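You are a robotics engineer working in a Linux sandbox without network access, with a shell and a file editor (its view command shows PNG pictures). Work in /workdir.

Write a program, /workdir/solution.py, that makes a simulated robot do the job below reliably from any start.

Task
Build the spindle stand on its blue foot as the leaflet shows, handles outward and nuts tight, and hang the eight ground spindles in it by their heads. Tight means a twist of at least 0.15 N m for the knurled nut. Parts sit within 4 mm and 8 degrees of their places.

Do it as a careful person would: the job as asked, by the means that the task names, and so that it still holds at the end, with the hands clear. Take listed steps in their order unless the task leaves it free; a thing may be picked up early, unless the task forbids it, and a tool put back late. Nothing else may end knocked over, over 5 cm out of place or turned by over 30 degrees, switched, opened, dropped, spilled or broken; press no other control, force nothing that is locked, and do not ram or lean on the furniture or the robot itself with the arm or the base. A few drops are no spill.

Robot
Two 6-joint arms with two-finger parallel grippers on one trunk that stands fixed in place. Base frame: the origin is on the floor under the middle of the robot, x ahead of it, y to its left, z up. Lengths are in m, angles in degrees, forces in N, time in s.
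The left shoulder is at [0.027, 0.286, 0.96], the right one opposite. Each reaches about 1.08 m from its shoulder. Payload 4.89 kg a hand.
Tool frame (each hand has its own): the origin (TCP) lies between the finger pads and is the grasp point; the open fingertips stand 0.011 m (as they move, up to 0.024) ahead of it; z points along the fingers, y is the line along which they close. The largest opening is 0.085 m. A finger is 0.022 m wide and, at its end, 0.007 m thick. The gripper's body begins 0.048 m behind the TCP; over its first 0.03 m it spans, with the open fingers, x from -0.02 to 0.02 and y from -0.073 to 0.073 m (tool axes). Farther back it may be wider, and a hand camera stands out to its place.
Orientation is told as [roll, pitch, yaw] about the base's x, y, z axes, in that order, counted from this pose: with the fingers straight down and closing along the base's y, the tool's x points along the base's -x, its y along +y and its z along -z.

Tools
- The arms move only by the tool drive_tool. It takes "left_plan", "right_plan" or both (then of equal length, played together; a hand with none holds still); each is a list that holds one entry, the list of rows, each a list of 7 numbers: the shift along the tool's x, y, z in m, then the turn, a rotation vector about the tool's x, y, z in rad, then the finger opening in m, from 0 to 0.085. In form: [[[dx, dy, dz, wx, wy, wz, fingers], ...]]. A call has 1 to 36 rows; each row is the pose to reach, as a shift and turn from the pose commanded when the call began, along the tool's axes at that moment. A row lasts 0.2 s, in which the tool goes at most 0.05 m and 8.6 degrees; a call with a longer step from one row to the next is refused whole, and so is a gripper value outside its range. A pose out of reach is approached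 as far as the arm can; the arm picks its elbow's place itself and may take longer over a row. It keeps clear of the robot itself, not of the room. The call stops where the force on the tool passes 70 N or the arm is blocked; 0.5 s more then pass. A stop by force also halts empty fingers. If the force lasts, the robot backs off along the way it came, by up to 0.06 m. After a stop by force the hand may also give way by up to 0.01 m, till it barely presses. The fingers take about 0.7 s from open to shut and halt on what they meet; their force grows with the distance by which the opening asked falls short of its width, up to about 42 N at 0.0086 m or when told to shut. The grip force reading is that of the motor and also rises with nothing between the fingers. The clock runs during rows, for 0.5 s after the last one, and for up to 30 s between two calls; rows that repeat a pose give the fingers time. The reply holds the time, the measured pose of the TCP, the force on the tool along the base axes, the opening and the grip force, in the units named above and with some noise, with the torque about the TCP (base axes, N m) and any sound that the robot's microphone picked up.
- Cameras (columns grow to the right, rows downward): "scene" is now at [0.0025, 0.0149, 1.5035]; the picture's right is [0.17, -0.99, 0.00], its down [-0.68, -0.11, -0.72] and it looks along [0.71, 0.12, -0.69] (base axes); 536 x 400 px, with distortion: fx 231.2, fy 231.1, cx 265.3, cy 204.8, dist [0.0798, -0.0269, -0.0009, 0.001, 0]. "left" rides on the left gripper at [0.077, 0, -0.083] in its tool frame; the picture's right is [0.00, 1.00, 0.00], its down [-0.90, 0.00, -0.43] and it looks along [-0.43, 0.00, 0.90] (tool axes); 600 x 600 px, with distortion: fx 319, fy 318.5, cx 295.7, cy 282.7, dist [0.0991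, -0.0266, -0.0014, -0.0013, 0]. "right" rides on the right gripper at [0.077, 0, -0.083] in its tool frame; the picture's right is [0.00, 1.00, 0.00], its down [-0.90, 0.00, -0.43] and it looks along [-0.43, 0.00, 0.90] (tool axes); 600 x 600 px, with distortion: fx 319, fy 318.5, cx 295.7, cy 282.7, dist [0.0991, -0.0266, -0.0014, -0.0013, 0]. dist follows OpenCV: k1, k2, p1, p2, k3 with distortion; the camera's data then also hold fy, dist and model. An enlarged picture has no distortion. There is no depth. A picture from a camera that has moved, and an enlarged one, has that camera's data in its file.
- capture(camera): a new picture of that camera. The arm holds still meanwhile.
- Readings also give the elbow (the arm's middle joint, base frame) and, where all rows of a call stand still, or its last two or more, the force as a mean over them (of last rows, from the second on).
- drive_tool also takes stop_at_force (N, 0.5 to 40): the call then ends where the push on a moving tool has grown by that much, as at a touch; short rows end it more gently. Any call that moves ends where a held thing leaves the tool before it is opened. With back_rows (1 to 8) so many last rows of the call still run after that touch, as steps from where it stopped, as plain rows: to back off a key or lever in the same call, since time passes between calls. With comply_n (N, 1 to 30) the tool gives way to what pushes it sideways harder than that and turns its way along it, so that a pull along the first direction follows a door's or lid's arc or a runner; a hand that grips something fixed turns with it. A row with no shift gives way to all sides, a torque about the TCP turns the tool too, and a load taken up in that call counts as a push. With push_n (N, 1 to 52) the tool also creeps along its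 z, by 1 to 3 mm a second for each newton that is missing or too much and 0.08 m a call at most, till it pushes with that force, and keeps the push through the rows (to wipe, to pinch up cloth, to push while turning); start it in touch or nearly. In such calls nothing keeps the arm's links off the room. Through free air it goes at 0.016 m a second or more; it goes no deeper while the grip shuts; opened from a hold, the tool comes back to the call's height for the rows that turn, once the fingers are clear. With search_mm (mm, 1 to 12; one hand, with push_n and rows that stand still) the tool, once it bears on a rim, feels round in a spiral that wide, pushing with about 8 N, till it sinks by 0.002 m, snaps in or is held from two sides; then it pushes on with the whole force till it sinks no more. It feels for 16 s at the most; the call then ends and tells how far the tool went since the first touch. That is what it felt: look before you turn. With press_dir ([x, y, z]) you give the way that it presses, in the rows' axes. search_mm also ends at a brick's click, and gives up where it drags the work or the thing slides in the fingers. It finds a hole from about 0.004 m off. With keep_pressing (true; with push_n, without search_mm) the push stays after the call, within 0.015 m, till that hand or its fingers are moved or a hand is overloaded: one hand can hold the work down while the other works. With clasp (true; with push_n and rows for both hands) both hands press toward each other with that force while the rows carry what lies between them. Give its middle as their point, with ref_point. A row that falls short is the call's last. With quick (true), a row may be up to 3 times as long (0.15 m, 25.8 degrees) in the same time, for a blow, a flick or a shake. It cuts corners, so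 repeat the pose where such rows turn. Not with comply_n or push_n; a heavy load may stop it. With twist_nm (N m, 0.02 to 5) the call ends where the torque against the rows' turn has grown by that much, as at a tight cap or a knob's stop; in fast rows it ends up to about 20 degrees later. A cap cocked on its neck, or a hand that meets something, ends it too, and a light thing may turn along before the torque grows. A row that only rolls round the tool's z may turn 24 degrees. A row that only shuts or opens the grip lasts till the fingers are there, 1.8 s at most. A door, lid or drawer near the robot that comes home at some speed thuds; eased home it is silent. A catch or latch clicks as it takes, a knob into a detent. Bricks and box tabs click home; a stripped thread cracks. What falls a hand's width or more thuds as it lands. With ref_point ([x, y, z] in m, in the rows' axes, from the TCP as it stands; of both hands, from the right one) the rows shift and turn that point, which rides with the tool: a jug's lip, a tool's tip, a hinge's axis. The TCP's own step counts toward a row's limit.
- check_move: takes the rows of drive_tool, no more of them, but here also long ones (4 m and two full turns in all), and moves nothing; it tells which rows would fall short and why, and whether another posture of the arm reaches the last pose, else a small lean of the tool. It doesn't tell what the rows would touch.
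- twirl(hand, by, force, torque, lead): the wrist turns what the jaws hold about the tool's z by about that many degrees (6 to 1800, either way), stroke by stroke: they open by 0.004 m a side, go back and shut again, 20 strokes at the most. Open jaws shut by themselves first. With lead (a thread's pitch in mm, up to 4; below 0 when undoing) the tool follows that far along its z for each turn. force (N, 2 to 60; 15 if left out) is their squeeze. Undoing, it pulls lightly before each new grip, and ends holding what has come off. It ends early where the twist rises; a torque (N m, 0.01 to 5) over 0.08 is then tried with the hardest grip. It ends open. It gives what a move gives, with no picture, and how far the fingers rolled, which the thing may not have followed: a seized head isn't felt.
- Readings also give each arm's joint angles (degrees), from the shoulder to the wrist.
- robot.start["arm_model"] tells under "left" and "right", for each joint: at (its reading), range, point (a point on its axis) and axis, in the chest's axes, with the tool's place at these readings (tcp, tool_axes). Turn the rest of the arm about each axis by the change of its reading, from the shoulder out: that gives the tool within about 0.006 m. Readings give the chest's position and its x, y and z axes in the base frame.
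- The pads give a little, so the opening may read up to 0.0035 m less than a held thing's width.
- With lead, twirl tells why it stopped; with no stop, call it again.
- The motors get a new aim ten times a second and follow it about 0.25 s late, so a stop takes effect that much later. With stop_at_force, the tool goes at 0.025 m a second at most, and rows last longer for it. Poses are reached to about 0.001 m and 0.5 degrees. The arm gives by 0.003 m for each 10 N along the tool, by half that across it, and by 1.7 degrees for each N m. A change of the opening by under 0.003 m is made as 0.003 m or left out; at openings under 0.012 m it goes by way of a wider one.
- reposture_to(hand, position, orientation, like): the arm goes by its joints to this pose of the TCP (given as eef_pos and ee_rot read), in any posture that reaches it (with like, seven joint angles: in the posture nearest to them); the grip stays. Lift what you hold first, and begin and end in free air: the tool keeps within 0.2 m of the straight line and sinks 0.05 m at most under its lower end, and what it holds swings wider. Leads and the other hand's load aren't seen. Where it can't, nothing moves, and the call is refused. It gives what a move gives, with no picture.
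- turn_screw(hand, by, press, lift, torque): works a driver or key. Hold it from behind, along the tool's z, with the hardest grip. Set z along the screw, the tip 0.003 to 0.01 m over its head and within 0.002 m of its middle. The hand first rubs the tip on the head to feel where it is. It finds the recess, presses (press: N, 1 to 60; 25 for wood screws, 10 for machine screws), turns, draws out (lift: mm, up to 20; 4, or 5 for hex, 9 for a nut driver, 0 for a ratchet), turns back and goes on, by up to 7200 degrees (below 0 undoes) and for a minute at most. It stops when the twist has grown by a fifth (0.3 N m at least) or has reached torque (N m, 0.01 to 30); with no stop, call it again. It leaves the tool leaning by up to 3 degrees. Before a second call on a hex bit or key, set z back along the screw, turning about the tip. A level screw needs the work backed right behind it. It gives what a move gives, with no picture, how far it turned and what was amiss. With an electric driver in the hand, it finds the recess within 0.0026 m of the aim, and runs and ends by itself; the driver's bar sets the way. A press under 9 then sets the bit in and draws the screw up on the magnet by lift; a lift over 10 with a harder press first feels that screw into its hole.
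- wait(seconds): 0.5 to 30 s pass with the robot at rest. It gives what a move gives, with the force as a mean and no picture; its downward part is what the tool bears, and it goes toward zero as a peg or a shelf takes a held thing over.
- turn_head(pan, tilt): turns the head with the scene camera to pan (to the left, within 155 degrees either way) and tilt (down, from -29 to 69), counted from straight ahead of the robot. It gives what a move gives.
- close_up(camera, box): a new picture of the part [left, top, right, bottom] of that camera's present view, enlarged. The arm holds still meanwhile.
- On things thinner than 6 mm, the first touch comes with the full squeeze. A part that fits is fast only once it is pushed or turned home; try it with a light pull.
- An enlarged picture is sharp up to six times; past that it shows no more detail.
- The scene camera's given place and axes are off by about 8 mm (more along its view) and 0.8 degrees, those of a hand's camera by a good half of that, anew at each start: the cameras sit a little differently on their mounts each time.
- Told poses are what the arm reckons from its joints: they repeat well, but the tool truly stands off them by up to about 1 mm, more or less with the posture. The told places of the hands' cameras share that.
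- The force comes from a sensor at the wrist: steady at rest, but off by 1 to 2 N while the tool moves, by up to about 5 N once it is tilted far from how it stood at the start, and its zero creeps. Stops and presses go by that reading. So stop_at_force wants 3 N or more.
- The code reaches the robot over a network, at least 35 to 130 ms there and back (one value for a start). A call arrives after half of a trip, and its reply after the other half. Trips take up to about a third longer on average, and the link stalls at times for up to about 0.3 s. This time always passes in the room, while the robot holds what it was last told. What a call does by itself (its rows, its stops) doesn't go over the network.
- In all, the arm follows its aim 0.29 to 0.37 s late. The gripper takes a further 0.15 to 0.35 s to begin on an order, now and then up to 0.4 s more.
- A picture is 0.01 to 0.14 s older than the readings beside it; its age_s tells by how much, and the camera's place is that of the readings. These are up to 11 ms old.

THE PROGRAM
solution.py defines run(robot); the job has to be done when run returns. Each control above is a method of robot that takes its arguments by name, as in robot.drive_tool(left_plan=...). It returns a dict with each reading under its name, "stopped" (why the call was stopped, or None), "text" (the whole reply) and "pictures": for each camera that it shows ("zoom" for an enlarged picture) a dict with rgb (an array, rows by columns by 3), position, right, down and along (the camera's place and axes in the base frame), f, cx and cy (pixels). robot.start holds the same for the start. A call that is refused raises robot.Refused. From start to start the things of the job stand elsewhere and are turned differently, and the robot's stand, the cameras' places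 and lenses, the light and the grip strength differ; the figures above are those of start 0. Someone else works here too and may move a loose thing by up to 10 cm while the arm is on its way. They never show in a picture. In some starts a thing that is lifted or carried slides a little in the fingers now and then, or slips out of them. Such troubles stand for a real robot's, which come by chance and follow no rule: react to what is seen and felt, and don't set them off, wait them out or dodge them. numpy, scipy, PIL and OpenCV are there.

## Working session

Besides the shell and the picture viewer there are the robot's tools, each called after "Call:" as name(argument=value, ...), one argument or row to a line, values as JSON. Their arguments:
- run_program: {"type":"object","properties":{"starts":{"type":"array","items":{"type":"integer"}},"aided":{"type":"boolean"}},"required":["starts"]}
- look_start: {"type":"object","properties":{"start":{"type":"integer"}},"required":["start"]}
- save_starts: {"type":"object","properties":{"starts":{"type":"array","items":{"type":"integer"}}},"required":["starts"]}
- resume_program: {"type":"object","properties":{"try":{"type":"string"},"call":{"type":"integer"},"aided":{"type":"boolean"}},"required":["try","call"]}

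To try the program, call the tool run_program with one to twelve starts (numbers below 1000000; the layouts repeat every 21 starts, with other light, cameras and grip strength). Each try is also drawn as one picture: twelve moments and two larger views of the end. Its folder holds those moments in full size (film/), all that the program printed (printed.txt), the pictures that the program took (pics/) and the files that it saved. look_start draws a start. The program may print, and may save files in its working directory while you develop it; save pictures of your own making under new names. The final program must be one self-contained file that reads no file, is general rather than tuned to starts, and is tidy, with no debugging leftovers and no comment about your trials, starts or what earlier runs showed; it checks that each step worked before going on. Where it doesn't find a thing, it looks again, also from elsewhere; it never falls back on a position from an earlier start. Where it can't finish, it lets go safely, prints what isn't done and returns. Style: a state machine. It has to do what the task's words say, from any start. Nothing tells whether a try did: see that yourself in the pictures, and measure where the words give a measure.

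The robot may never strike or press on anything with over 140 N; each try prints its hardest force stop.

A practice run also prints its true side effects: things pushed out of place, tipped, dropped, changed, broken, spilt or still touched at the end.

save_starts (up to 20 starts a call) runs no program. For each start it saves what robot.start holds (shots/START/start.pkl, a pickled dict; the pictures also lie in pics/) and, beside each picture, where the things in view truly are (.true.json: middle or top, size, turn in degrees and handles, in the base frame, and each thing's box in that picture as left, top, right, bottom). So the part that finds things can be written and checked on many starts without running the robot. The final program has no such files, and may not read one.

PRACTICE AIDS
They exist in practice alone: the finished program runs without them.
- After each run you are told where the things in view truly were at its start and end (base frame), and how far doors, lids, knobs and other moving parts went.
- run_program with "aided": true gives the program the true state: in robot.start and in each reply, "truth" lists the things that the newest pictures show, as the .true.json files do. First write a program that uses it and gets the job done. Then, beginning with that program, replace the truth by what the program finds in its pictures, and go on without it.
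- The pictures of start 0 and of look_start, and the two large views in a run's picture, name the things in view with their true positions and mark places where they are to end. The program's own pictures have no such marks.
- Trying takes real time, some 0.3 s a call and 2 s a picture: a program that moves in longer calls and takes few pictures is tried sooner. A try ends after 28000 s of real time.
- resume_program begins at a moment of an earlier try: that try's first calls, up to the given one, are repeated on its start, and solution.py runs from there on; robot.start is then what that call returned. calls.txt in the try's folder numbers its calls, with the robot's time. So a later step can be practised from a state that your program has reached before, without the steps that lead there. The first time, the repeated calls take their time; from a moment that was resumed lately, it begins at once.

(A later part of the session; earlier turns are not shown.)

```bash
cd /workdir && sed -n 1060,1560p final.py
```

```text
                      for k in self.racked_spindles]
            neighbour = Pose([front + 0.36, rack.p[1] - 0.68, arm.top - 0.1])
            boxes.append((neighbour, (0.5, 0.5, 0.1)))
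        return boxes

    def other(self, arm):
        return self.right if arm is self.left else self.left

    def arms_for(self, place):
        """Both arms, first the one that works at a place: the right one at the rack, the left one at the stand."""
        return (self.left, self.right) if self.rack.inverse()(place)[1] > 0.22 else (self.right, self.left)

    def allows(self, arm, *poses):
        """Whether the arm reaches these poses with its links clear of everything."""
        for pose in poses:
            q = arm.posture(pose)
            if q is None or distances(arm.links(q), self.all_things(arm)).min() < LINK_RADIUS + 0.01:
                return False
        return True

    def gaps(self, arm, postures):
        """For each posture, how far the arm and its load are from all things and from the other arm."""
        centres, radii = arm.balls(postures)
        (others,), their_radii = self.other(arm).balls([self.other(arm).joints])
        apart = [(cdist(own, others) - their_radii).min(1) for own in centres]
        over_plate = [(self.stand @ Pose(0.117 * Z), (0.108, 0.064, 0.018))] if self.plate_on else []
        return (np.minimum(distances(centres, self.all_things(arm) + over_plate), apart) - radii).min(1)

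    def climb(self, arm, q, height):
        """Postures from q up to a height, drawing back where the reach or the room needs it."""
        way, gap = [q], self.gaps(arm, [q])[0]
        while len(way) < 30:
            pose = arm.forward(way[-1])[0]
            if pose.p[2] >= height:
                break
            back, out = unit(level(arm.base - pose.p)), -pose.R[:, 2]
            compass = [about(Z, angle) @ back for angle in (0, 45, -45, 90, -90, 135, -135, 180)]
            for direction in (Z, Z + 0.5 * back, Z + out, out, *(rise * Z + aside for rise in (1, 0.3) for aside in compass)):
                q = arm.solve(pose.shifted(0.02 * unit(direction)), way[-1])
                if q is not None and arm.strain(q) <= arm.strain(way[-1]):
                    wider = self.gaps(arm, [q])[0]
                    if wider >= min(gap, 0.02) - 0.002:
                        way, gap = way + [q], wider
                        break
            else:
                break
        return way

    def route(self, arm, start, end):
        """Three runs of postures from one posture to another: up, across by the joints, and down."""
        for height in self.top + TRAVEL + np.arange(0, 0.21, 0.05):
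            up, down = self.climb(arm, start, height), self.climb(arm, end, height)[::-1]
            count = int(np.degrees(np.abs(down[0] - up[-1]) * [2, 2, 2, 1, 1, 0.7]).max()) + 2
            across = np.linspace(up[-1], down[0], count)
            gaps = self.gaps(arm, [*across[::3], across[-1]])
            if gaps.min() >= max(min(0.03, gaps[0] - 0.003, gaps[-1] - 0.003), 0.012):
                return up, across, down
        raise Setback(f"there is no free way for the {arm.side} arm")

    def low_route(self, arm, start, end):
        """Three runs of postures for a load: up, straight across no higher than is needed, and down; or None."""
        first, last = arm.forward(start)[0], arm.forward(end)[0]
        count = int(max(norm(level(last.p - first.p)) / 0.012, np.degrees(np.abs(end - start)).max() / 2.5)) + 2
        run, guides = 0.012 * np.arange(count), np.linspace(start, end, count)
        line = [Pose(level(p), arm.forward(q)[0].R) for p, q in zip(np.linspace(first.p, last.p, count), guides)]
        at_start, at_end = np.minimum(self.gaps(arm, [start, end]) - 0.002, 0.02)
        needs = np.minimum(np.minimum(at_start + 0.25 * run, 0.018 + 0.25 * run[::-1]), 0.025)

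        def posture(k, z, need):
            q = arm.solve(line[k].shifted(z * Z), guides[k])
            easy = q is not None and arm.strain(q) <= max(arm.strain(start), 0.03)
            return q if easy and self.gaps(arm, [q])[0] >= need else None

        outline = np.vstack([hand_balls(arm.width)[0], arm.load])
        heights = np.max([first.p[2] - run, last.p[2] - run[::-1],
                          [self.top + LOW_TRAVEL - pose(outline)[:, 2].min() for pose in line]], axis=0)
        for k in [*range(count), *reversed(range(count)), *range(count)]:
            z = next((z for z in heights[k] + np.arange(0, 0.25, 0.008) if posture(k, z, needs[k]) is not None), None)
            if z is None:
                return None
            heights = np.maximum(heights, z - np.abs(run - run[k]))
        runs = [[posture(0, z, at_start) for z in np.arange(first.p[2], heights[0] + 0.004, 0.008)],
                [posture(k, z, need) for k, (z, need) in enumerate(zip(heights, needs))],
                [posture(-1, z, at_end) for z in np.arange(last.p[2], heights[-1] + 0.004, 0.008)[::-1]]]
        return None if any(q is None for run in runs for q in run) else runs

    def go(self, arm, goal, opening=None):
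        """Travel to a pose through free air; slowly and low over the bench with a part in the hand."""
        if opening is not None:
            arm.opening = opening
        loaded = arm.opening == 0
        step = LOADED_SHIFT if loaded else ROW_SHIFT
        if norm(level(goal.p - arm.pose.p)) < 0.03 and turn_between(goal, arm.pose) < 10:
            return arm.move(goal, step)
        start, end = arm.solve(arm.pose, arm.joints), arm.posture(goal)
        start = arm.joints if start is None else start
        if end is None:
            raise Setback(f"the {arm.side} arm cannot reach its goal")
        rows = []
        for run in (loaded and self.low_route(arm, start, end)) or self.route(arm, start, end):
            if len(run) > 1:
                rows += rows[-1:] + thinned([arm.forward(q)[0] for q in run], step)
        arm.fly(rows[:-1] + [goal])

    def park(self, arm):
        if norm(arm.pose.p - PARKED[arm.side].p) > 0.02:
            self.go(arm, PARKED[arm.side])

    def call_up(self, arm):
        """Make way for one arm by parking the other."""
        self.park(self.other(arm))
        return arm

    def clear(self, arm, keep_hold=False):
        """Let go, unless told to keep hold, and rise straight up out of the work."""
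        if arm.opening == 0 and not keep_hold:
            arm.grip(min(arm.width + 0.012, FULL_OPEN))
        if arm.pose.R[2, 2] > -0.6 and not keep_hold:
            arm.shift(-0.04 * arm.pose.R[:, 2], stop_at_force=15)
        way = self.climb(arm, arm.joints, self.top + TRAVEL)
        if len(way) > 1:
            told = arm.forward(way[0])[0].inverse() @ arm.pose
            arm.play([arm.forward(q)[0] @ told for q in way[1:]], stop_at_force=20)

    def stand_aside(self, arm):
        """Take a part in the left hand up and out of the other hand's view of the stand."""
        here = arm.pose
        self.go(arm, Pose([min(here.p[0], 0.64), self.stand.p[1] + 0.28, self.top + TRAVEL + 0.06], here.R))

    def put_down(self, arm):
        """Lower what the hand still holds onto the bench beside the stand, and let go."""
        if arm.opening == 0 and arm.width > 0.003:
            self.clear(arm, keep_hold=True)
            spot = self.stand.p + [0.02, 0.27, 0] if arm is self.left else self.rack([0, -0.22, 0])
            self.go(arm, Pose(at_height(spot, self.top + TRAVEL), arm.pose.R))
            arm.shift(-TRAVEL * Z, stop_at_force=6)
            arm.grip(arm.width + 0.015)

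    def vantage(self, arm, target, distance, lean=0, turn=0, roll=0):
        """A free pose within reach from which the arm's camera sees the target, or None."""
        for farther, more in product((1.0, 1.2, 1.45), range(0, 61, 10)):
            axes = tool_axes(arm.bearing(target) + turn, min(lean + more, 60), roll)
            pose = viewpoint(target, distance * farther, axes)
            if room([pose], FULL_OPEN, self.all_things(arm))[0] > 0.025 and self.allows(arm, pose):
                return pose
        return None

    def visit(self, arm, target, distance, opening=FULL_OPEN, **how):
        """Take the arm's camera to where it sees a place."""
        pose = self.vantage(arm, target, distance, **how)
        if pose is None:
            raise Setback(f"the {arm.side} camera cannot get a view of the place")
        self.go(arm, pose, 0 if arm.opening == 0 else opening)

    def view(self, arm, target, distance, **how):
        self.visit(arm, target, distance, **how)
        return arm.look()

    def views(self, arm, target, distance, sides=FROM_THE_FRONT):
        """Pictures of a place from one side after another, for as long as they are asked for."""
        for lean, turn, farther in sides:
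            if self.vantage(arm, target, distance * farther, lean, turn) is not None:
                yield self.view(arm, target, distance * farther, lean=lean, turn=turn)

    # -- the stand

    def foot_in(self, view, near, half):
        """The foot's pose as one picture shows it, or None."""
        centre = at_height(near, self.top + 0.012)
        pose, score = find_flat([view], is_blue, FOOT_BOXES, centre, half, 0.004, np.arange(-180, 0, 3), 0.02)
        if score < 0.4:
            return None
        yaw = pose.yaw if self.stand is None else self.stand.yaw + wrap(pose.yaw - self.stand.yaw, 180)
        pose = Pose(at_height(pose.p, self.top + FOOT_HEIGHT), about(Z, yaw))
        pose = scan([view], foot_outline(self.legs_in), pose, 0.012, 3, 0.0 if self.legs_in else 0.018)
        pose, share = follow([view], foot_with(self.legs_in), pose, 0, 0, leeway(0.004, 0.004, 0.006, 1, 1, 2))
        return pose if share > 0.45 else None

    def balance(self, arm, view, foot):
        """Take a camera's colour cast from the bare table round the foot."""
        plan = Plan(at_height(foot.p, self.top), 0.2, 0.004)
        colours, seen = plan.colours(view)
        beyond = (np.abs(foot.inverse()(plan.points))[..., :2] - [0.125, 0.08]).max(-1)
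        red, blue, _ = tints(colours[seen & (beyond > 0.012) & (beyond < 0.035)])
        if len(red) > 100:
            cast = np.clip([np.median(red), np.median(blue)] - np.array(TABLE_TINTS), -0.3, 0.3)
            change = np.exp([-cast[0], 0, -cast[1]], dtype=np.float32)
            arm.gains, view.image = arm.gains * change, view.image * change

    def find_foot(self):
        """Look for the foot all over the bench."""
        for place in ([0.76, 0.17], [0.72, 0.4], [0.72, -0.05]):
            target = np.array([*place, self.top])
            for view in self.views(self.left, target, 0.42):
                foot = self.foot_in(view, target, 0.45)
                if foot is not None:
                    self.stand = Pose(at_height(foot.p, self.top + FOOT_HEIGHT), about(Z, foot.yaw))
                    self.balance(self.left, view, foot)
                    return
        raise Setback("the foot was not found")

    def calibrate(self, arm):
        """Find how the arm's camera truly sits on it, from views of the foot; returns the foot's pose."""
        arm.mount, views, poses = np.zeros(6), [], []
        for lean, turn, roll in ((0, 0, 90), (0, 0, 0), (0, 0, -90), (35, -25, -30), (45, 0, 0), (35, 25, 30)):
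            if self.vantage(arm, self.stand.p, 0.25, lean, turn, roll) is None:
                continue
            view = self.view(arm, self.stand.p, 0.25, lean=lean, turn=turn, roll=roll)
            foot = self.foot_in(view, self.stand.p, 0.3)
            if foot is not None:
                views.append(view)
                poses.append(foot)
        if len(views) < 4:
            raise Setback("too few pictures showed the foot")
        mount, foot, misfit = calibrate(views, poses, foot_with([]))
        if misfit > 0.0009:
            raise Setback("the foot did not stay in one place")
        self.balance(arm, views[1], foot)
        arm.mount, arm.top = mount, foot.p[2] - FOOT_HEIGHT
        return Pose(foot.p, about(Z, foot.yaw))

    def follow_plate(self, view, reach=0.006):
        """Measure the stand again by the plate that lies on it."""
        guess = self.stand @ Pose(PLATE_TOP * Z)
        plate, share = follow([view], plate_with(self.handles_on, self.spindles_in), guess, reach, 1, leeway(0.002, 0.002, yaw=0.4))
        if share < 0.4:
            raise Setback("the stand is no longer where it was")
        self.stand = plate @ Pose(-PLATE_TOP * Z)

    # -- the rack

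    def find_rack(self):
        """Look for the board that holds the legs and the spindles; a finer measurement stays if it agrees."""
        target = at_height(self.stand.p - [0.02, 0.3, 0] if self.rack is None else self.rack.p, self.top + BOARD_HEIGHT)
        for view in self.views(self.right, target, 0.4):
            if self.rack is None:
                self.balance(self.right, view, self.stand)
            rack, score = find_flat([view], is_wood, RACK_BOARD, target, 0.36, 0.004, np.arange(-30, 31, 2), 0.02)
            if score > 0.45:
                if self.rack is None or norm(rack.p - self.rack.p) > 0.012 or turn_between(rack, self.rack) > 4:
                    self.rack = rack
                return
        raise Setback("the rack was not found")

    def follow_rack(self, view):
        """Measure the rack again with the right camera; returns whether the picture bore it out."""
        guess = Pose(at_height(self.rack.p, self.right.top + BOARD_HEIGHT), self.rack.R)
        rack, share = follow([view], block_shape, guess, 0.012, 2, leeway(0.002, 0.002, yaw=1))
        if share > 0.5:
            self.rack = rack
        return share > 0.5


# ---------------------------------------------------------------- taking hold


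def sight(view, shape, pose, kept, name, reach=0.005):
    """Measure a part again just before it is taken; it may have shifted, but not along `kept`."""
    start = Pose(pose.p, rotation(swing(Z, kept)))
    inner = start.inverse() @ pose
    moved, share = follow([view], lambda eye: shape(inner.inverse()(eye)).placed(inner), start, reach, 0,
                          leeway(0.002, 0.002))
    if share < 0.5:
        raise Setback(f"the {name} is no longer where it was")
    return moved @ inner


def take(arm, grasp, approach, width, slack=0.002):
    """Close in along the fingers, feeling for obstacles, and grip a thing of a known width."""
    opening, ahead = arm.opening, grasp.R[:, 2]
    arm.settle(grasp.shifted(-approach * ahead), along=ahead)
    for _ in range(3):
        stopped = arm.shift(grasp.p - arm.pose.p, stop_at_force=6)
        if not stopped or norm(grasp.p - arm.pose.p) < slack:
            if abs(arm.grip(0) - width) < 0.003:
                arm.last_grasp = arm.pose
                return
            arm.grip(opening)
            break
        arm.shift(-0.004 * ahead)
    arm.shift(-approach * ahead)
    arm.failed_grasps.append(grasp)
    raise Setback("the fingers could not take hold")


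def lift(arm, rise, name):
    """Raise the part that has just been taken, and check that it came along."""
    width = arm.width
    arm.shift(rise, step=0.01)
    check_hold(arm, width, name)


def set_down(bench, arm, place, over=0.035):
    """Bring the hand to a pose, or as near it from above as what it holds allows, and let go."""
    bench.go(arm, place.shifted(over * Z))
    arm.shift(-(over + 0.004) * Z, step=0.003, stop_at_force=5)
    arm.grip(arm.width + 0.012)
    arm.shift(0.035 * unit(Z - arm.pose.R[:, 2]), step=0.01)


def among_nuts(bench, arm):
    return bench.all_things(arm) + [(nut, (0.011, 0.011, 0.011)) for nut in bench.loose_nuts]


def cramp(gap):
    return (np.maximum(0.004 - gap, 0) / 0.003) ** 2


def holds(arm, width):
    return arm.opening == 0 and abs(arm.width - width) < 0.003


def check_hold(arm, width, name):
    if not holds(arm, width):
        raise Setback(f"the {name} has left the hand")


# ---------------------------------------------------------------- legs and spindles that lie about


class Rod:
    """A kind of long steel part, made of pieces (length, width); its frame lies at its lower end, z along it."""

    def __init__(self, name, pieces, width, spins):
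        self.name, self.width, self.spins = name, width, spins
        self.length = sum(length for length, _ in pieces)
        marks, start = [], 0.0
        for length, breadth in pieces:
            for z, side in product(np.arange(start + 0.003, start + length - 0.002, 0.005), (-1, 1)):
                marks += [(z, side * (breadth / 2 - 0.002), 1), (z, side * (breadth / 2 + 0.002), -1)]
            start += length
        for inside, side in product((0.002, 0.004), (-0.001, 0.001)):
            marks += [(z, side, weight) for z, weight in ((inside, 1), (-inside, -1), (start - inside, 1), (start + inside, -1))]
        self.marks = np.array(marks)

    def middle(self, pose):
        return pose(self.length / 2 * Z)

    def reversed(self, pose):
        return pose @ Pose(self.length * Z, about(X, 180))

    def outline(self, pose):
        return pose(box_corners(0.008, 0.008, -0.002, self.length + 0.002))


LEG = Rod("leg", [(LEG_BAR, 0.014), (LEG_LENGTH - LEG_BAR, 0.005)], LEG_SIDE, range(0, 360, 90))
SPINDLE = Rod("spindle", [(SHANK, SHANK_WIDTH), (SPINDLE_LENGTH - SHANK, HEAD_WIDTH)], SHANK_WIDTH, range(0, 360, 15))
ROD_CLEARANCE = 0.009


def steel_map(view, known):
    """The picture as a map of how much each point looks like steel, without the known parts."""
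    view = copy(view)
    red, blue, _ = tints(view.smooth(0.8))
    steel = np.clip((blue + 0.19) / 0.06, 0, 1) * (blue < 0.25) * (np.abs(red) < 0.17)
    steel = cv2.morphologyEx(steel, cv2.MORPH_OPEN, np.ones((3, 3))) - cv2.morphologyEx(steel, cv2.MORPH_OPEN, np.ones((41, 41)))
    view.image = cv2.GaussianBlur(steel, (0, 0), 0.8)
    for corners in known:
        view.hide(corners)
    return view


def silhouette(maps, marks, starts, ends):
    """How well rods that run from these starts toward these ends fit the steel in the best three maps, up to 1."""
    along, scores = unit(ends - starts)[:, None], []
    for view in maps:
        across = unit(np.cross(along, starts[:, None] - view.pose.p))
        pixels = view.project(starts[:, None] + along * marks[:, :1] + across * marks[:, 1:2])
        scores.append(np.where(view.shows(pixels), sample(view.image, pixels), 0.3) @ marks[:, 2])
    return 2 * np.sort(scores, axis=0)[-3:].mean(0) / len(marks)


def rod_along(maps, rod, view, streak, top):
    """The two ends of the rod that one map shows as a streak and that fits all maps best; and its score."""
    heights = top + np.arange(0.003, 0.165, 0.004)[:, None]
    rays = streak([[-0.04, 0, 0], [0.04, 0, 0]]) - view.pose.p
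    first, second = (view.pose.p + ray * (heights - view.pose.p[2]) / ray[2] for ray in rays)
    a, b = np.repeat(first, len(second), 0), np.tile(second, (len(first), 1))
    middles, along = (a + b) / 2, unit(b - a)
    plain = rod.marks[(rod.marks[:, 0] > 0.01) & (rod.marks[:, 0] < 0.07)]
    line = silhouette(maps, plain, middles - 0.04 * along, middles).argmax()
    middles = middles[line] + np.arange(-0.07, 0.07, 0.003)[:, None] * along[line]
    fits, chance = [], np.random.default_rng(0)
    for way in (along[line], -along[line]):
        trials = middles[:, None] + np.outer([-0.5, 0.5], way) * rod.length
        for spread in (0.004, 0.003, 0.003, 0.002, 0.0015, 0.001, 0.0007, 0.0005):
            scores = silhouette(maps, rod.marks, trials[:, 0], trials[:, 1])
            ends = trials[np.argsort(-scores)[:6]].mean(0)
            trials = ends + spread * chance.normal(size=(200, 2, 3))
        fits.append((ends, scores.max()))
    return max(fits, key=lambda fit: fit[1])


def rods_in(maps, rod, centre, half, top):
    """The poses of the rods that the maps show round a place, each with its score; the best first."""
    fits, found = [], []
    for view, height in product(maps, (0.018, 0.11)):
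        plan = Plan(at_height(centre, top + height), half, 0.002)
        steel, seen = plan.colours(view)
        votes = (2 * steel - 1) * seen
        for _ in range(2):
            streak, score = plan.match(votes, [(0.0, 0.0, 0.04, rod.width / 2)], range(0, 180, 4), 0.006)
            votes[(np.abs(streak.inverse()(plan.points))[..., :2] < [0.1, rod.width]).all(-1)] = 0
            if score > 0.25:
                fits.append(rod_along(maps, rod, view, streak, top))
    for (start, end), score in sorted(fits, key=lambda fit: -fit[1]):
        along, middle = unit(end - start), (start + end) / 2
        aside = unit(np.cross(Z if abs(along[2]) < 0.8 else X, along))
        if norm(level(middle - centre)) < 1.2 * half and all(norm(middle - rod.middle(pose)) > 0.04 for pose, _ in found):
            found.append((Pose(start, np.column_stack([np.cross(aside, along), aside, along])), score))
    return found


def steel_maps(bench, arm, target, distance):
    """Maps of the steel round a place, from all sides, without the parts that are where they belong."""
    legs = bench.standing_legs + [bench.stand @ leg_place(k) for k in bench.legs_in]
    spindles = [bench.rack @ SPINDLE_SLOTS[k] for k in bench.racked_spindles]
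    spindles += [bench.stand @ spindle_place(k) for k in bench.spindles_in]
    leaflet = (bench.rack @ Pose([0.34, -0.04, 0]))(box_corners(0.08, 0.26, -0.01, 0.12))
    known = [*map(LEG.outline, legs), *map(SPINDLE.outline, spindles), leaflet]
    return [steel_map(view, known) for view in bench.views(bench.call_up(arm), target, distance, FROM_ALL_ROUND)]


def resting_rods(bench, arm, rod, target, distance, half):
    """The rods that an arm's camera finds round a place, as far as they rest on something; each with its score."""
    found = rods_in(steel_maps(bench, arm, target, distance), rod, target, half, arm.top)
    return [(pose, score) for pose, score in found if pose(rod_points(rod.length))[:, 2].min() > arm.top - 0.012
            and distances(pose(rod_points(rod.length)), bench.all_things(arm)).min() < 0.025]


def find_rod(bench, rod):
    """Search the bench for a leg or a spindle that lies about, and measure it from near by; or None."""
    places = [(bench.left, bench.stand([0, 0.04, -FOOT_HEIGHT])), (bench.right, bench.rack([0.04, 0.04, 0]))]
    places = places[::1 if rod is LEG else -1]
    places += [(bench.left, bench.stand([-0.26, 0.04, -FOOT_HEIGHT])), (bench.right, bench.rack([0.04, -0.2, 0]))]
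    for arm, target in places:
        for rough, score in resting_rods(bench, arm, rod, target, 0.33, 0.24)[:2]:
            if score > 0.3:
                near = rod.middle(rough)
                eye = bench.arms_for(near)[0]
                for pose, score in resting_rods(bench, eye, rod, near, 0.22, 0.07)[:1]:
                    if score > 0.42:
                        return pose.shifted((bench.top - eye.top) * Z)
    return None


def rod_hold(station, lean, bite, roll, width):
    """The hand's pose on an upright rod: leaning from straight down, its fingertips `bite` past the axis."""
    axes = tool_axes(0, lean, roll)
    return Pose(station * Z + (bite - fingertip_lead(width)) * axes[:, 2], axes)


def rod_grasps(bench, arm, rod, pose, ways):
    """The grasps on a loose rod for which there is room, the plainest first, each with its hold and width."""
    grasps, pose = [], pose.shifted((arm.top - bench.top) * Z)
    for (station, lean, bite, roll), spin in product(ways, rod.spins):
        width = HEAD_WIDTH if rod is SPINDLE and station > SHANK else rod.width
        hold = rod_hold(station, lean, bite, roll, width)
        grasp = pose @ Pose(np.zeros(3), about(Z, spin)) @ hold
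        if grasp.R[2, 2] < -0.3 and not arm.failed_at(grasp):
            grasps.append((grasp, hold, width, 12 * abs(station - 0.07) - 60 * bite + 2 * grasp.R[2, 2] + abs(grasp.R[2, 1])))
    things, roomy = among_nuts(bench, arm), []
    for grasp, hold, width, cost in grasps:
        gap = room([grasp.shifted(-back * grasp.R[:, 2]) for back in (0, 0.017, 0.035)], width + ROD_CLEARANCE, things).min()
        if gap > 0.0003:
            roomy.append((cost + 0.3 * cramp(gap), grasp, hold, width))
    for _, grasp, hold, width in sorted(roomy, key=lambda choice: choice[0]):
        if bench.allows(arm, grasp, grasp.shifted(-0.035 * grasp.R[:, 2]), grasp.shifted(0.07 * Z)):
            yield grasp, hold, width


def resting_pose(bench, arm, rod, held):
    """The hand's pose for laying a rod down: a leg in the foot's tray, a spindle in a free slot."""
    if rod is LEG:
        middles = [bench.stand @ Pose(-0.024 * Z, about(Z, turn)) for turn in (0, 180)]
        beds = [middle @ Pose(-0.075 * X, about(Y, 90)) for middle in middles]
    else:
        beds = [bench.rack @ slot for k, slot in reversed(list(enumerate(SPINDLE_SLOTS))) if k not in bench.racked_spindles]
        beds += [rod.reversed(bed) for bed in beds]
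    hold = held.inverse()
    hold = Pose(np.zeros(3), about(Z, -heading(hold.R[:, 2] - 0.1 * hold.R[:, 0]))) @ hold
    for raised, bed, over in product((0, 15, 30, 45), beds, (0.002, 0.012)):
        place = (bed @ Pose(np.zeros(3), about(Y, -raised)) @ hold).shifted(over * Z)
        if room([place], 0.024, bench.all_things(arm))[0] > 0.0003 and bench.allows(arm, place, place.shifted(0.05 * Z)):
            return place.shifted(-over * Z)
    raise Setback(f"there is no place to lay the {rod.name} down")


def take_rod(bench, arm, rod, grasp, hold, width):
    """Take a loose rod, down to what it lies on; returns its pose in the hand."""
    bench.go(bench.call_up(arm), grasp.shifted(-0.035 * grasp.R[:, 2]), width + ROD_CLEARANCE)
    take(arm, grasp.shifted(0.002 * grasp.R[:, 2]), 0.035, width, slack=0.005)
    held = Pose((arm.pose.inverse()(grasp.p) @ Z) * Z) @ hold.inverse()
    arm.load = held(rod_points(rod.length))
    lift(arm, 0.05 * Z, rod.name)
    return held


def ways_into_the_open(bench, things, pose):
    """The best straight runs of points along which one end of a lying rod gets clear of things, each with a cost."""
    walls, choices = [(box, half) for box, half in things if box.p[2] + half[2] > pose(0.07 * Z)[2]], []
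```

```bash
cd /workdir && sed -n 1560,2060p final.py
```

```text
    walls, choices = [(box, half) for box, half in things if box.p[2] + half[2] > pose(0.07 * Z)[2]], []
    lengths = (0.015, 0.025, 0.04, 0.055, 0.07, 0.11)
    for station, angle, length in product((0.005, 0.015, 0.118, 0.133), range(0, 360, 15), lengths):
        spots = pose(station * Z) + np.outer(np.arange(0, length + 0.001, 0.005), about(Z, angle) @ X)
        trail = spots[-1] + np.outer(np.arange(0, 0.125, 0.005), unit(pose((0.14 - station) * Z) - spots[-1]))
        gaps = distances(spots, walls)
        to_edge = min(spots[0, 0], pose(0.07 * Z)[0] - 0.04) - (bench.rack.p[0] - 0.125)
        on_bench = spots[0, 0] - spots[-1, 0] < max(to_edge, 0)
        if on_bench and gaps.min() > min(gaps[0] - 0.001, 0.008) and gaps[-1] > gaps[0] + 0.005:
            jams = distances(trail, walls).min() < 0.001
            choices.append((0.05 * length - min(gaps[-1], 0.035) + 0.02 * jams, spots))
    return sorted(choices, key=lambda choice: choice[0])[:80]


def plan_drag(bench, arm, rod, pose):
    """The poses in which the shut fingertips draw a lying rod into the open, leaning where they lack room."""
    things, along = among_nuts(bench, arm), unit(level(pose.R[:, 2]))
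    tips, ways = box_corners(0.011, 0.007, fingertip_lead(0), fingertip_lead(0)), ways_into_the_open(bench, things, pose)
    plans = [(cost + 1e-4 * abs(lengthwise) + 2e-4 * abs(sideways), spots, lengthwise, sideways)
             for (cost, spots), lengthwise, sideways in product(ways, (0, 20, -20, 35, -35, 50, -50), (0, 25, -25))]
    plans.sort(key=lambda plan: plan[0])
    for margin, (_, spots, lengthwise, sideways), head in product((0.003, 0.001), plans, (0, 180, 90, 270)):
        toward = about(along, sideways) @ -Z
        axes = about(along, sideways) @ about(np.cross(along, Z), lengthwise) @ tool_axes(heading(along) + head)
        ahead = tips @ axes.T @ toward
        edge = axes @ tips[ahead > ahead.max() - 0.001].mean(0)
        way = [Pose(spot - rod.width / 2 * toward - edge, axes) for spot in spots]
        if (not arm.failed_at(way[0]) and all(room(poses, 0, things).min() > margin for poses in (way[:1], way))
                and bench.allows(arm, way[0], way[-1])):
            return way
    raise Setback("there is no way to get at the part")


def drag_rod(bench, rod, pose):
    """Press on a rod that lies too close to something to be gripped, and draw it into the open."""
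    arm = bench.call_up(bench.arms_for(rod.middle(pose))[0])
    way = plan_drag(bench, arm, rod, pose.shifted((arm.top - bench.top) * Z))
    arm.failed_grasps.append(way[0])
    bench.go(arm, way[0].shifted(-0.03 * way[0].R[:, 2]), 0.015)
    arm.grip(0)
    way = [pose.shifted(0.005 * Z) for pose in way]
    arm.settle(way[0])
    arm.play(way[:1] * 6 + way, push_n=8, press_dir=arm.in_tool(-Z))
    arm.shift(-0.04 * way[0].R[:, 2], step=0.01)
    arm.grip(0.015)


def move_rod(bench, rod, pose):
    """Take a loose rod in any way and lay it where it can be taken in the right way; failing that, drag it clear."""
    stations = (0.07, 0.05, 0.09, 0.03, 0.012, 0.11 if rod is LEG else 0.126)
    ways = list(product(stations, range(60, 121, 10), (0.0, 0.003, 0.008), (0, 180)))
    for arm in bench.arms_for(rod.middle(pose)):
        for grasp, hold, width in islice(rod_grasps(bench, arm, rod, pose, ways), 30):
            try:
                place = resting_pose(bench, arm, rod, hold.inverse())
            except Setback:
                continue
            if abs((place @ hold.inverse()).R[2, 2]) < 0.3:
                held = take_rod(bench, arm, rod, grasp, hold, width)
                return set_down(bench, arm, place @ hold.inverse() @ held.inverse())
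    if abs(pose.R[2, 2]) > 0.3:
        raise Setback(f"there is no way to take hold of the {rod.name}")
    return drag_rod(bench, rod, pose)


# ---------------------------------------------------------------- step 1: the foot


def in_reach(bench, goal):
    """Whether the left hand can do all the steps on a stand that ends a little off this pose."""
    stand = Pose(goal.p + [-0.012, 0.012, 0], about(Z, goal.yaw - 5))
    above = [Pose(stand(place), tool_axes(stand.yaw + 90)) for place in [*(CORNERS + 0.2 * Z), *(HOLES + 0.29 * Z)]]
    with_plate = [Pose(stand([0, -0.07, PLATE_TOP + up]), tool_axes(stand.yaw + 90, 90, 90)) for up in (0, 0.04)]
    return bench.left.reaches(*with_plate, *above)


def place_for_foot(bench, views):
    """A free spot to turn the foot on, and the pose between the boards in which to build on it."""
    def taken(rgb):
        red, blue, _ = tints(rgb)
        return is_wood(rgb) | is_green(rgb) | is_yellow(rgb) | ((blue > 0.1) & (red > -0.15))

    plan = Plan(at_height(bench.rack([0, 0.3, 0]), bench.top + BOARD_HEIGHT), 0.32, 0.004)
    under_foot = (np.abs(bench.stand.inverse()(plan.points))[..., :2] < [0.135, 0.09]).all(-1)
    filled = ((plan.votes(views, taken) > 0) & ~under_foot).astype(np.uint8)
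    filled = cv2.morphologyEx(filled, cv2.MORPH_OPEN, np.ones((3, 3), np.uint8))
    free = cv2.distanceTransform(1 - filled, cv2.DIST_L2, 5) * plan.cell
    ahead = plan.points[..., 0] - bench.rack.p[0]
    aside = plan.points[..., 1] - plan.points[..., 1].mean()
    worth = np.minimum(free, 0.17) - 0.3 * np.abs(ahead) - 0.05 * np.abs(aside)
    pivot = plan.points.reshape(-1, 3)[worth.argmax()]
    for forward, yaw in sorted(product(np.arange(0.02, 0.1, 0.01), (-90, -82)), key=lambda way: way[0] + 0.003 * way[1]):
        x = min(bench.rack.p[0] - 0.02, 0.72) + forward
        row = np.abs(plan.points[:, 0, 0] - x).argmin()
        y = plan.points[row, (np.minimum(free[row], 0.18) - 0.3 * np.abs(plan.points[row, :, 1] - pivot[1])).argmax(), 1]
        goal = Pose([x, y, bench.stand.p[2]], about(Z, yaw))
        if in_reach(bench, goal):
            return at_height(pivot, goal.p[2]), goal
    raise Setback("there is no place for the foot within reach")


def slide_foot(bench, pivot, goal):
    """Take the foot by a socket and walk it to the goal, turning it on the way at `pivot`.

    The fingers cannot twist it against its friction outright, so it is kept gliding to and fro
    along the line from the socket to its middle, which takes no twist.
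    """
    arm, foot = bench.left, bench.stand
    turn = wrap(goal.yaw - foot.yaw, 180)
    if abs(turn) < 20:
        pivot = (foot.p + goal.p) / 2
    stations = [(foot.p, 0.0), (pivot, 0.0), (pivot, turn), (goal.p, turn)]
    way = []
    for (p, a), (q, b) in zip(stations, stations[1:]):
        steps = int(np.ceil(max(norm(q - p) / 0.007, abs(b - a) / 4, 1)))
        way += [Pose(p + (q - p) * t, about(Z, foot.yaw + a + (b - a) * t)) for t in np.arange(1, steps + 1) / steps]

    def merit(hold):
        poses = [pose @ hold for pose in [foot] + way[::-max(len(way) // 5, 1)]]
        postures = [arm.posture(pose) for pose in poses + [poses[0].shifted(0.08 * Z)]]
        if any(q is None for q in postures) or np.ptp([q[5] for q in postures]) > np.pi:
            return -np.inf
        gap = room([pose.shifted(0.03 * Z) for pose in poses], 0.05, bench.tall_things()).min()
        return min(gap, 0.03) - 0.004 * abs(postures[0][5]) - 0.02 * norm(poses[0].p - arm.base)

    holds = [Pose(corner + 0.007 * Z, tool_axes(head)) for corner in CORNERS for head in (0, 90, 180, 270)]
    hold = max(holds, key=merit)
    if merit(hold) == -np.inf:
        raise Setback("the foot is out of reach")
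    bench.go(arm, (foot @ hold).shifted(0.035 * Z), 0.05)
    socket = foot @ Pose(level(hold.p))
    seen, share = follow([arm.look()], socket_shape, socket, 0.006, 0, leeway(0.003, 0.003))
    if share < 0.5:
        raise Setback("the foot is no longer where it was")
    take(arm, (foot @ hold).shifted(seen.p - socket.p), 0.035, 0.024)
    held = foot.inverse() @ arm.pose
    strokes = [pose @ Pose(0.011 * (-1) ** k * unit(level(held.p))) for k, pose in enumerate(way)] + way[-1:]
    stopped = arm.play([pose @ held for pose in strokes for _ in range(2)])
    bench.stand = arm.pose @ held.inverse()
    arm.grip(0.038)
    arm.shift(0.06 * Z)
    if stopped:
        raise Setback("the foot stuck")


def measure_foot(bench):
    """Look at the bare foot again; keeps its pose with x to the robot's right."""
    for view in bench.views(bench.left, bench.stand.p, 0.27):
        foot = bench.foot_in(view, bench.stand.p, 0.3)
        if foot is not None:
            foot = refine([view], foot_with([]), Pose(at_height(foot.p, bench.top + FOOT_HEIGHT), about(Z, foot.yaw)),
                          leeway(0.003, 0.003, yaw=2))
            bench.stand = Pose(foot.p, about(Z, wrap(foot.yaw + 90, 180) - 90))
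            return
    raise Setback("the foot was lost from view")


# ---------------------------------------------------------------- step 2: the legs

LEG_SLIDE = 0.03


def leg_end(eye):
    """A leg's lower end: its outline and the lower edges of the faces that are turned to the eye."""
    faces = [out for out in (X, -X, Y, -Y) if eye @ out > 0.02]
    runs = [0.005 * np.cross(Z, out) for out in faces]
    return joined([bar_outline(eye, 0.006, 0.001, 0.02, 12),
                   *(segment(0.0057 * out - run, 0.0057 * out + run, out - Z, 10, -1) for out, run in zip(faces, runs))])


def leg_sides(eye):
    return bar_outline(eye, 0.006, 0.002, 0.04, 20)


def held_leg(eye):
    return joined([leg_end(eye), leg_shape(eye)])


def leg_slide(view, leg, face):
    """How far a leg has slid down: to where the plain face that it turns to the camera ends."""
    run = np.arange(0.03, -0.09, -0.001)
    strip = 0.006 * face + run[:, None, None] * Z + np.linspace(-0.003, 0.003, 5)[None, :, None] * np.cross(Z, face)
    colours = sample(view.smooth(1), view.project(leg(strip)))
    change = contrast(colours[:-4], colours[4:], 0, colours[:10].mean()).mean(1)
    first = int(np.argmax(change > 0.07))
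    return -run[first + change[first:first + 3].argmax() + 2]


def leg_in_hand(view, leg):
    """Measure the leg in the fingers; that it has slid up in them counts only if its end shows there."""
    face = max((X, -X, Y, -Y), key=lambda out: out @ leg.inverse()(view.pose.p))
    leg = scan([view], leg_sides, leg, (0.004, 0), step=0.0005, axes=(np.cross(Z, face), face, Z))
    slide = leg_slide(view, leg, face)
    slid = leg @ Pose(-slide * Z)
    gain = agreement([view], leg_end, slid, 0.001) - agreement([view], leg_end, leg, 0.001)
    if slide > 0.004 or slide < -0.004 and gain > 0.1:
        leg = slid
    leg = refine([view], held_leg, leg, leeway(0.001, 0.001, 0.002, 1, 1), (0.002, 0.0015, 0.001))
    return leg


def find_legs(bench):
    """Find the legs that stand in the rack, with the left camera."""
    missing, shares = len(CORNERS) - len(bench.legs_in), []
    for view in bench.views(bench.left, bench.rack([0.02, 0, 0.06]), 0.33):
        guess = Pose(at_height(bench.rack.p, bench.top + BOARD_HEIGHT), bench.rack.R)
        rack, share = follow([view], rack_shape, guess, 0.018, 3, leeway(0.002, 0.002, yaw=1))
        if share > 0.3:
            bench.rack = rack
            shares.append([agreement([view], leg_shape, rack @ slot, 0.001) for slot in LEG_SLOTS])
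            if (np.max(shares, 0) > 0.65).sum() >= missing:
                break
    if not shares:
        raise Setback("the rack is no longer where it was")
    best = np.max(shares, 0)
    bench.standing_legs = [bench.rack @ LEG_SLOTS[k] for k in sorted(np.argsort(-best)[:missing]) if best[k] > 0.55]


def leg_grasp(bench, leg):
    """A grasp on a standing leg, with the hand leaning no more than its reach needs."""
    for lean, height, head in product(range(40, 66, 5), (0.07, 0.085, 0.1), (0, -90)):
        axes = tool_axes(leg.yaw + head, lean)
        grasp = Pose(leg(height * Z) - 0.008 * axes[:, 2], axes)
        before = grasp.shifted(-0.045 * axes[:, 2])
        lowest = grasp.shifted(-0.006 * Z)
        if (bench.allows(bench.left, grasp, grasp.shifted(0.04 * Z))
                and room([lowest, before], 0.035, bench.all_things(bench.left)).min() > 0.008
                and lowest(CAMERA)[2] > bench.stand.p[2] + 0.034):
            return grasp
    raise Setback("the leg is out of reach")


def carry_leg(arm, held):
    """See how the leg sits in the fingers now, and leave room under it for sliding; returns its pose in the hand."""
    check_hold(arm, LEG_SIDE, "leg")
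    held = arm.pose.inverse() @ leg_in_hand(arm.look(), arm.pose @ held)
    arm.load = held(rod_points(LEG_LENGTH + LEG_SLIDE) - LEG_SLIDE * Z)
    return held


def fetch_leg(bench):
    """Take the nearest leg from the rack; returns its pose in the hand."""
    arm = bench.left
    leg = bench.standing_legs.pop(0)
    grasp = leg_grasp(bench, leg)
    bench.go(arm, grasp.shifted(-0.045 * grasp.R[:, 2]), 0.035)
    seen, share = follow([arm.look()], leg_shape, leg, 0, 0, leeway(0.0005, 0.001))
    if share < 0.4:
        raise Setback("the leg is no longer where it was")
    take(arm, grasp.shifted(seen.p - leg.p), 0.04, LEG_SIDE)
    held = arm.pose.inverse() @ seen
    lift(arm, (BLOCK_HEIGHT + LEG_SLIDE + 0.015) * Z, "leg")
    slid = carry_leg(arm, held)
    if norm(slid.p - held.p) > 0.005:
        lift(arm, norm(slid.p - held.p) * Z, "leg")
    return slid


def fetch_lying_leg(bench, leg):
    """Take a leg that lies flat as it will be held over its socket; returns its pose in the hand, or None."""
    arm = bench.left
    seat = bench.stand @ leg_place(first_missing(range(len(CORNERS)), bench.legs_in)) @ Pose(np.zeros(3), about(Z, 90))
    ways = list(product((0.095, 0.105), (65, 60), (-0.001, 0.002), [0]))
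    for grasp, hold, width in rod_grasps(bench, arm, LEG, leg, ways if abs(leg.tilt - 90) < 3 else []):
        if bench.allows(arm, seat @ hold) and room([seat @ hold], 0.035, bench.all_things(arm))[0] > 0.002:
            held = take_rod(bench, arm, LEG, grasp, hold, width)
            arm.load = held(rod_points(LEG_LENGTH + LEG_SLIDE) - LEG_SLIDE * Z)
            return held
    return None


def seat_leg(bench, held, corner):
    """Put the leg in the hand into a socket."""
    arm = bench.left
    socket = bench.stand @ Pose(CORNERS[corner])

    def hand_over(height):
        """The hand's pose that puts the leg upright, square with the socket and this high over it."""
        poses = [socket @ Pose(height * Z, about(Z, turn)) @ held.inverse() for turn in (0, 90, 180, 270)]
        return max(poses, key=lambda pose: pose.R[0, 2])

    def depth():
        return (socket.p - (arm.pose @ held).p)[2]

    bench.go(arm, hand_over(0.07))
    held = carry_leg(arm, held)
    arm.move(hand_over(0.025), step=0.02)
    check_hold(arm, LEG_SIDE, "leg")
    view = arm.look()
    socket, share = follow([view], socket_shape, socket, 0.005, 0, leeway(0.002, 0.002))
    if share < 0.5:
        raise Setback("the socket is no longer where it was")
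    held = arm.pose.inverse() @ leg_in_hand(view, arm.pose @ held)
    for attempt in range(8):
        arm.settle(hand_over(0.003), held.p, within=0.0003)
        arm.shift(-0.015 * Z, step=0.003, stop_at_force=5)
        if depth() > 0.006:
            break
        check_hold(arm, LEG_SIDE, "leg")
        view = arm.look_at([socket(0.014 * d) for d in (X, -X, Y, -Y)] + [socket(0.02 * Z)], 6)
        socket = refine([view], socket_shape, socket, leeway(0.0005, 0.0005))
        leg = arm.pose @ held
        end = scan([view], leg_end, Pose(at_height(leg.p, socket.p[2]), leg.R), 0.009, step=0.0005)
        end = refine([view], leg_end, end, leeway(0.001, 0.001), (0.0008, 0.0005))
        if attempt and norm(level(end.p - leg.p)) > 0.0025:
            # So large a change after the first touch means that the leg has swung in the fingers.
            pads = arm.pose(0.008 * Z)
            end = Pose(end.p, rotation(swing(leg.p - pads, end.p - pads)) @ end.R)
        held = arm.pose.inverse() @ end
        if attempt >= 3 and norm(end.p - socket.p) < 0.001:
            arm.feel(6, 0.001)
            if depth() > 0.003:
                break
        arm.shift(0.004 * Z)
    else:
        raise Setback("the leg would not enter its socket")
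    arm.shift(-(SOCKET_DEPTH + 0.005 - depth()) * Z, step=0.004, stop_at_force=10)
    if depth() < 0.01:
        raise Setback("the leg sticks in its socket")
    if depth() < SOCKET_DEPTH - 0.004:
        arm.feel(20, 0.001)
    arm.grip(0.035)
    arm.shift(-0.06 * arm.pose.R[:, 2])
    place = socket @ Pose(-SOCKET_DEPTH * Z)
    leg, share = follow([arm.look()], leg_shape, place, 0, 0, leeway(0.0005, 0.0005, 0.003, 0.5, 0.5))
    if share < 0.5 or norm(leg.p - place.p) > 0.003:
        raise Setback("the leg does not stand in its socket")


# ---------------------------------------------------------------- step 3: the plate

PLATE_CORNERS = box_corners(0.108, 0.064, -PLATE_THICKNESS, 0.0)
PLATE_POINTS = np.array(list(product(np.linspace(-0.105, 0.105, 7), (-0.06, 0.0, 0.06), (-0.003,))))
PINCH_PLAY, TIPPING = 0.007, 0.052


def find_plate(bench):
    """Look for the plate, first where it is laid out, and measure it from several sides."""
    arm = bench.left
    for place in ([-0.33, 0.12, 0], [-0.05, 0.05, 0], [-0.3, -0.1, 0]):
        for wide in bench.views(arm, bench.stand(place), 0.4):
            views, patches = [wide], [patch_of(wide, is_yellow, 25)]
            if patches[0] is None:
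                continue
            near = wide.at_height(np.argwhere(patches[0]).mean(0)[::-1], bench.top + 0.04)
            for view in bench.views(arm, near, 0.3, FROM_THE_FRONT[::-1]):
                views, patches = views + [view], patches + [patch_of(view, is_yellow, 25)]
                guess = fit_patches(views, patches, PLATE_CORNERS) if len(views) > 2 else None
                plate, share = best_fit(views, plate_shape, [guess], leeway(0.002, 0.002, 0.003, 1.5, 1, 1))
                if share > 0.5:
                    return plate
    raise Setback("the plate was not found")


def pinch(slant, bite, roll, play=0.0):
    """The hand's pose astride an edge, in a frame on the edge's lower side with y into the plate; and its opening."""
    forward, upward = about(X, -slant) @ Y, about(X, -slant) @ Z
    opening = (PLATE_THICKNESS - bite * forward[2]) / forward[1] + play
    place = (bite - fingertip_lead(opening)) * forward + (opening / 2 - min(play, 0.0015)) * upward
    return Pose(place, tool_axes(90, 90 - slant, roll)), opening


def over_studs(bench, held):
    """The pose of the plate over the studs, turned so that the left hand can hold it there; or None."""
    overs = [bench.stand @ Pose((STUD_TIP + PLATE_THICKNESS + 0.008) * Z, about(Z, turn)) for turn in (0, 180)]
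    for over in sorted(overs, key=lambda over: norm((over @ held.inverse()).p - bench.left.base)):
        hands = [(over @ held.inverse()).shifted(-down * Z) for down in (0.0, 0.04)]
        if bench.allows(bench.left, *hands) and room(hands, 0.03, bench.tall_things()).min() > 0.003:
            return over
    return None


def loose_handles(bench, view, near):
    """Boxes round the handles that a picture shows near a place."""
    boxes = []
    for _ in HANDLE_ENDS:
        handle = handle_in(bench, view, near, 0.25)
        if handle is not None:
            view.hide(handle(1.1 * HANDLE_CORNERS))
            boxes += [(handle @ Pose([x, y, -0.005]), (a + 0.004, b + 0.004, 0.006)) for x, y, a, b in HANDLE_BOXES]
    return boxes


def plate_pinch(bench, plate, handles):
    """The plainest pinch for which there is room: its edge in the plate's frame, and its slant, bite and roll."""
    arm, choices = bench.left, []
    edges = [Pose(about(Z, turn) @ [aside, -half, -PLATE_THICKNESS], about(Z, turn))
             for turn, half in ((0, 0.064), (90, 0.108), (180, 0.064), (270, 0.108))
             for aside in (0.0, 0.03, -0.03, 0.05, -0.05, 0.068, -0.068) if abs(aside) + half < 0.14]
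    for edge, slant, bite, roll in product(edges, range(0, 56, 5), (0.018, 0.013), (90, -90)):
        hold, opening = pinch(slant, bite, roll, PINCH_PLAY)
        grasp = plate @ edge @ hold
        wanted = np.interp((plate @ edge).p[2] - bench.top, [0.04, 0.1], [45, 0])
        cost = abs(90 - angle_between(grasp.R[:, 2], -Z) - wanted) / 25 + 25 * norm(edge.p) - 150 * bite + 0.2 * (roll < 0)
        if grasp.R[2, 2] < 0.05 and not arm.failed_at(grasp):
            on_handle = room([grasp], opening, handles)[0] == 0
            choices.append((cost + 3 * on_handle, grasp, opening, edge, (slant, bite, roll)))
    things = bench.all_things(arm)
    for cost, grasp, opening, edge, (slant, bite, roll) in sorted(choices, key=lambda choice: choice[0]):
        way_in = [grasp.shifted(-back * grasp.R[:, 2]) for back in (0.0, 0.02, 0.05)]
        tipped, held = tipping(plate, edge, slant, bite, roll)
        if (room([*way_in, tipped[-1]], opening, things).min() > 0.001 and bench.allows(arm, grasp, way_in[-1], tipped[-1])
                and over_studs(bench, held) is not None):
            return edge, (slant, bite, roll)
    return None, None


def tipping(plate, edge, slant, bite, roll):
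    """The hand's way as the pinched edge rises and the plate tips into the fingers; and the plate's pose in the hand."""
    across = -2 * (edge.p @ edge.R[:, 1]) - 0.009
    turns = [about(X, -np.degrees(TIPPING / across) * slant / 45 * t) for t in np.arange(1, 11) / 10]
    way = [plate @ edge @ Pose(across * (Y - turn @ Y), turn) @ pinch(slant * (1 - t), bite, roll)[0]
           for turn, t in zip(turns, np.arange(1, 11) / 10)]
    return way, (edge @ pinch(0, bite, roll)[0]).inverse()


def fetch_plate(bench, plate):
    """Pinch an edge of the plate from a slant and tip it up into the fingers; returns its pose in the hand, or None."""
    arm = bench.left
    if bench.rails is None and plate.tilt < 2 and abs(plate.p[2] - PLATE_THICKNESS - RAIL_HEIGHT - bench.top) < 0.003:
        bench.rails = Pose(plate.p, about(Z, wrap(plate.yaw + 90, 180) - 90))
    edge, how = plate_pinch(bench, plate, loose_handles(bench, arm.look(), plate.p))
    if edge is None:
        return None
    hold, opening = pinch(*how, PINCH_PLAY)
    before, near = (hold @ Pose([0, 0, -back]) for back in (0.047, 0.017))
    bench.go(arm, plate @ edge @ before, opening)
    seen, share = follow([arm.look()], plate_shape, plate, 0, 0, leeway(0.001, 0.001, 0.001, yaw=0.5))
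    if share < 0.4:
        raise Setback("the plate is no longer where it was")
    met = arm.play([seen @ edge @ near.shifted(-0.003 * Z), seen @ edge @ hold], stop_at_force=7)
    if met or arm.grip(0) < PLATE_THICKNESS - 0.002:
        arm.failed_grasps.append(seen @ edge @ hold)
        arm.opening = opening
        arm.move(seen @ edge @ before, step=0.01)
        raise Setback("the fingers could not take hold")
    way, held = tipping(seen, edge, *how)
    arm.play(way)
    arm.last_grasp = arm.pose
    arm.load = held(PLATE_POINTS)
    raised = way[-1].turned(swing((way[-1] @ held).R[:, 2], Z) * (seen.tilt < 25)).shifted(0.02 * Z)
    arm.move(raised if bench.allows(arm, raised) else way[-1].shifted(0.03 * Z), step=0.004)
    check_hold(arm, PLATE_THICKNESS, "plate")
    return held


def hold_by_holes(bench, plate):
    """A hold with a corner of each fingertip over one of two middle holes, its opening, and its place on the rails."""
    arm, things = bench.left, bench.all_things(bench.left)
    rails = bench.rails or Pose(bench.stand([-0.33, 0.12, 0]), bench.stand.R)
    rails = Pose(at_height(rails.p, bench.top + RAIL_HEIGHT + PLATE_THICKNESS), rails.R)
    for lean, pair, head in product((45, 35), ([1, 5], [2, 6], [1, 2], [5, 6]), (90, -90)):
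        across = HOLES[pair[0]] - HOLES[pair[1]]
        axes, opening = tool_axes(heading(across) + head, lean, 180), norm(across) - 0.0075
        hold = Pose(HOLES[pair].mean(0) - axes @ [-0.011, 0, fingertip_lead(opening)], axes)
        way = [(plate @ hold).shifted(up * Z) for up in (0.0, 0.03, 0.06)]
        if arm.failed_at(way[0]) or room(way, opening, things).min() < 0.002 or not bench.allows(arm, *way[::2]):
            continue
        for turn in sorted((0, 180, 15, -15, 165, 195), key=lambda turn: abs(wrap(rails.yaw + turn - plate.yaw)) // 90):
            place = rails @ Pose(np.zeros(3), about(Z, turn)) @ hold
            if bench.allows(arm, place, place.shifted(0.04 * Z)):
                return hold, opening, place
    raise Setback("there is no way to take hold of the plate")


def move_plate(bench, plate):
    """Lift a plate that lies too low to be pinched by two of its holes, and lay it on its rails."""
    arm = bench.left
    hold, opening, place = hold_by_holes(bench, plate)
    bench.go(arm, (plate @ hold).shifted(0.02 * Z), opening)
    seen, share = follow([arm.look()], plate_shape, plate, 0, 0, leeway(0.001, 0.001, yaw=0.5))
    if share < 0.4:
        raise Setback("the plate is no longer where it was")
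    arm.failed_grasps.append(seen @ hold)
    arm.settle(seen @ hold.shifted(0.002 * Z), within=0.0003, askew=0.3, along=seen.R[:, 2])
    arm.press(-seen.R[:, 2], 15, rows=8)
    arm.opening = 0
    arm.press(-seen.R[:, 2], 15, rows=8)
    arm.last_grasp, arm.load = arm.pose, hold.inverse()(PLATE_POINTS)
    arm.shift(0.03 * Z, step=0.003)
    check_hold(arm, opening - 0.0015, "plate")
    arm.failed_grasps.pop()
    set_down(bench, arm, place.shifted(-0.004 * Z))


def seat_plate(bench, held):
    """Lower the plate over the four studs, guided by the right camera."""
    arm, eye = bench.left, bench.right
    middle = bench.stand(PLATE_TOP * Z)
    views = [bench.view(eye, middle, 0.3, lean=20, turn=turn) for turn in (-10, 35)]
    stand, share = follow(views, foot_with(bench.legs_in), bench.stand, 0.006, 1, leeway(0.002, 0.002, 0.001, yaw=1))
    if share < 0.5:
        raise Setback("the stand is no longer where it was")
    over = over_studs(bench, held)
    if over is None:
        raise Setback("the hand cannot bring the plate over the studs")
    over = stand @ bench.stand.inverse() @ over
    bench.go(arm, over @ held.inverse())
    for allowed in (0.001, 0.001, 0.001, 0.0013, 0.0013, 0.0016, 0.0016):
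        check_hold(arm, PLATE_THICKNESS, "plate")
        view = eye.look()
```

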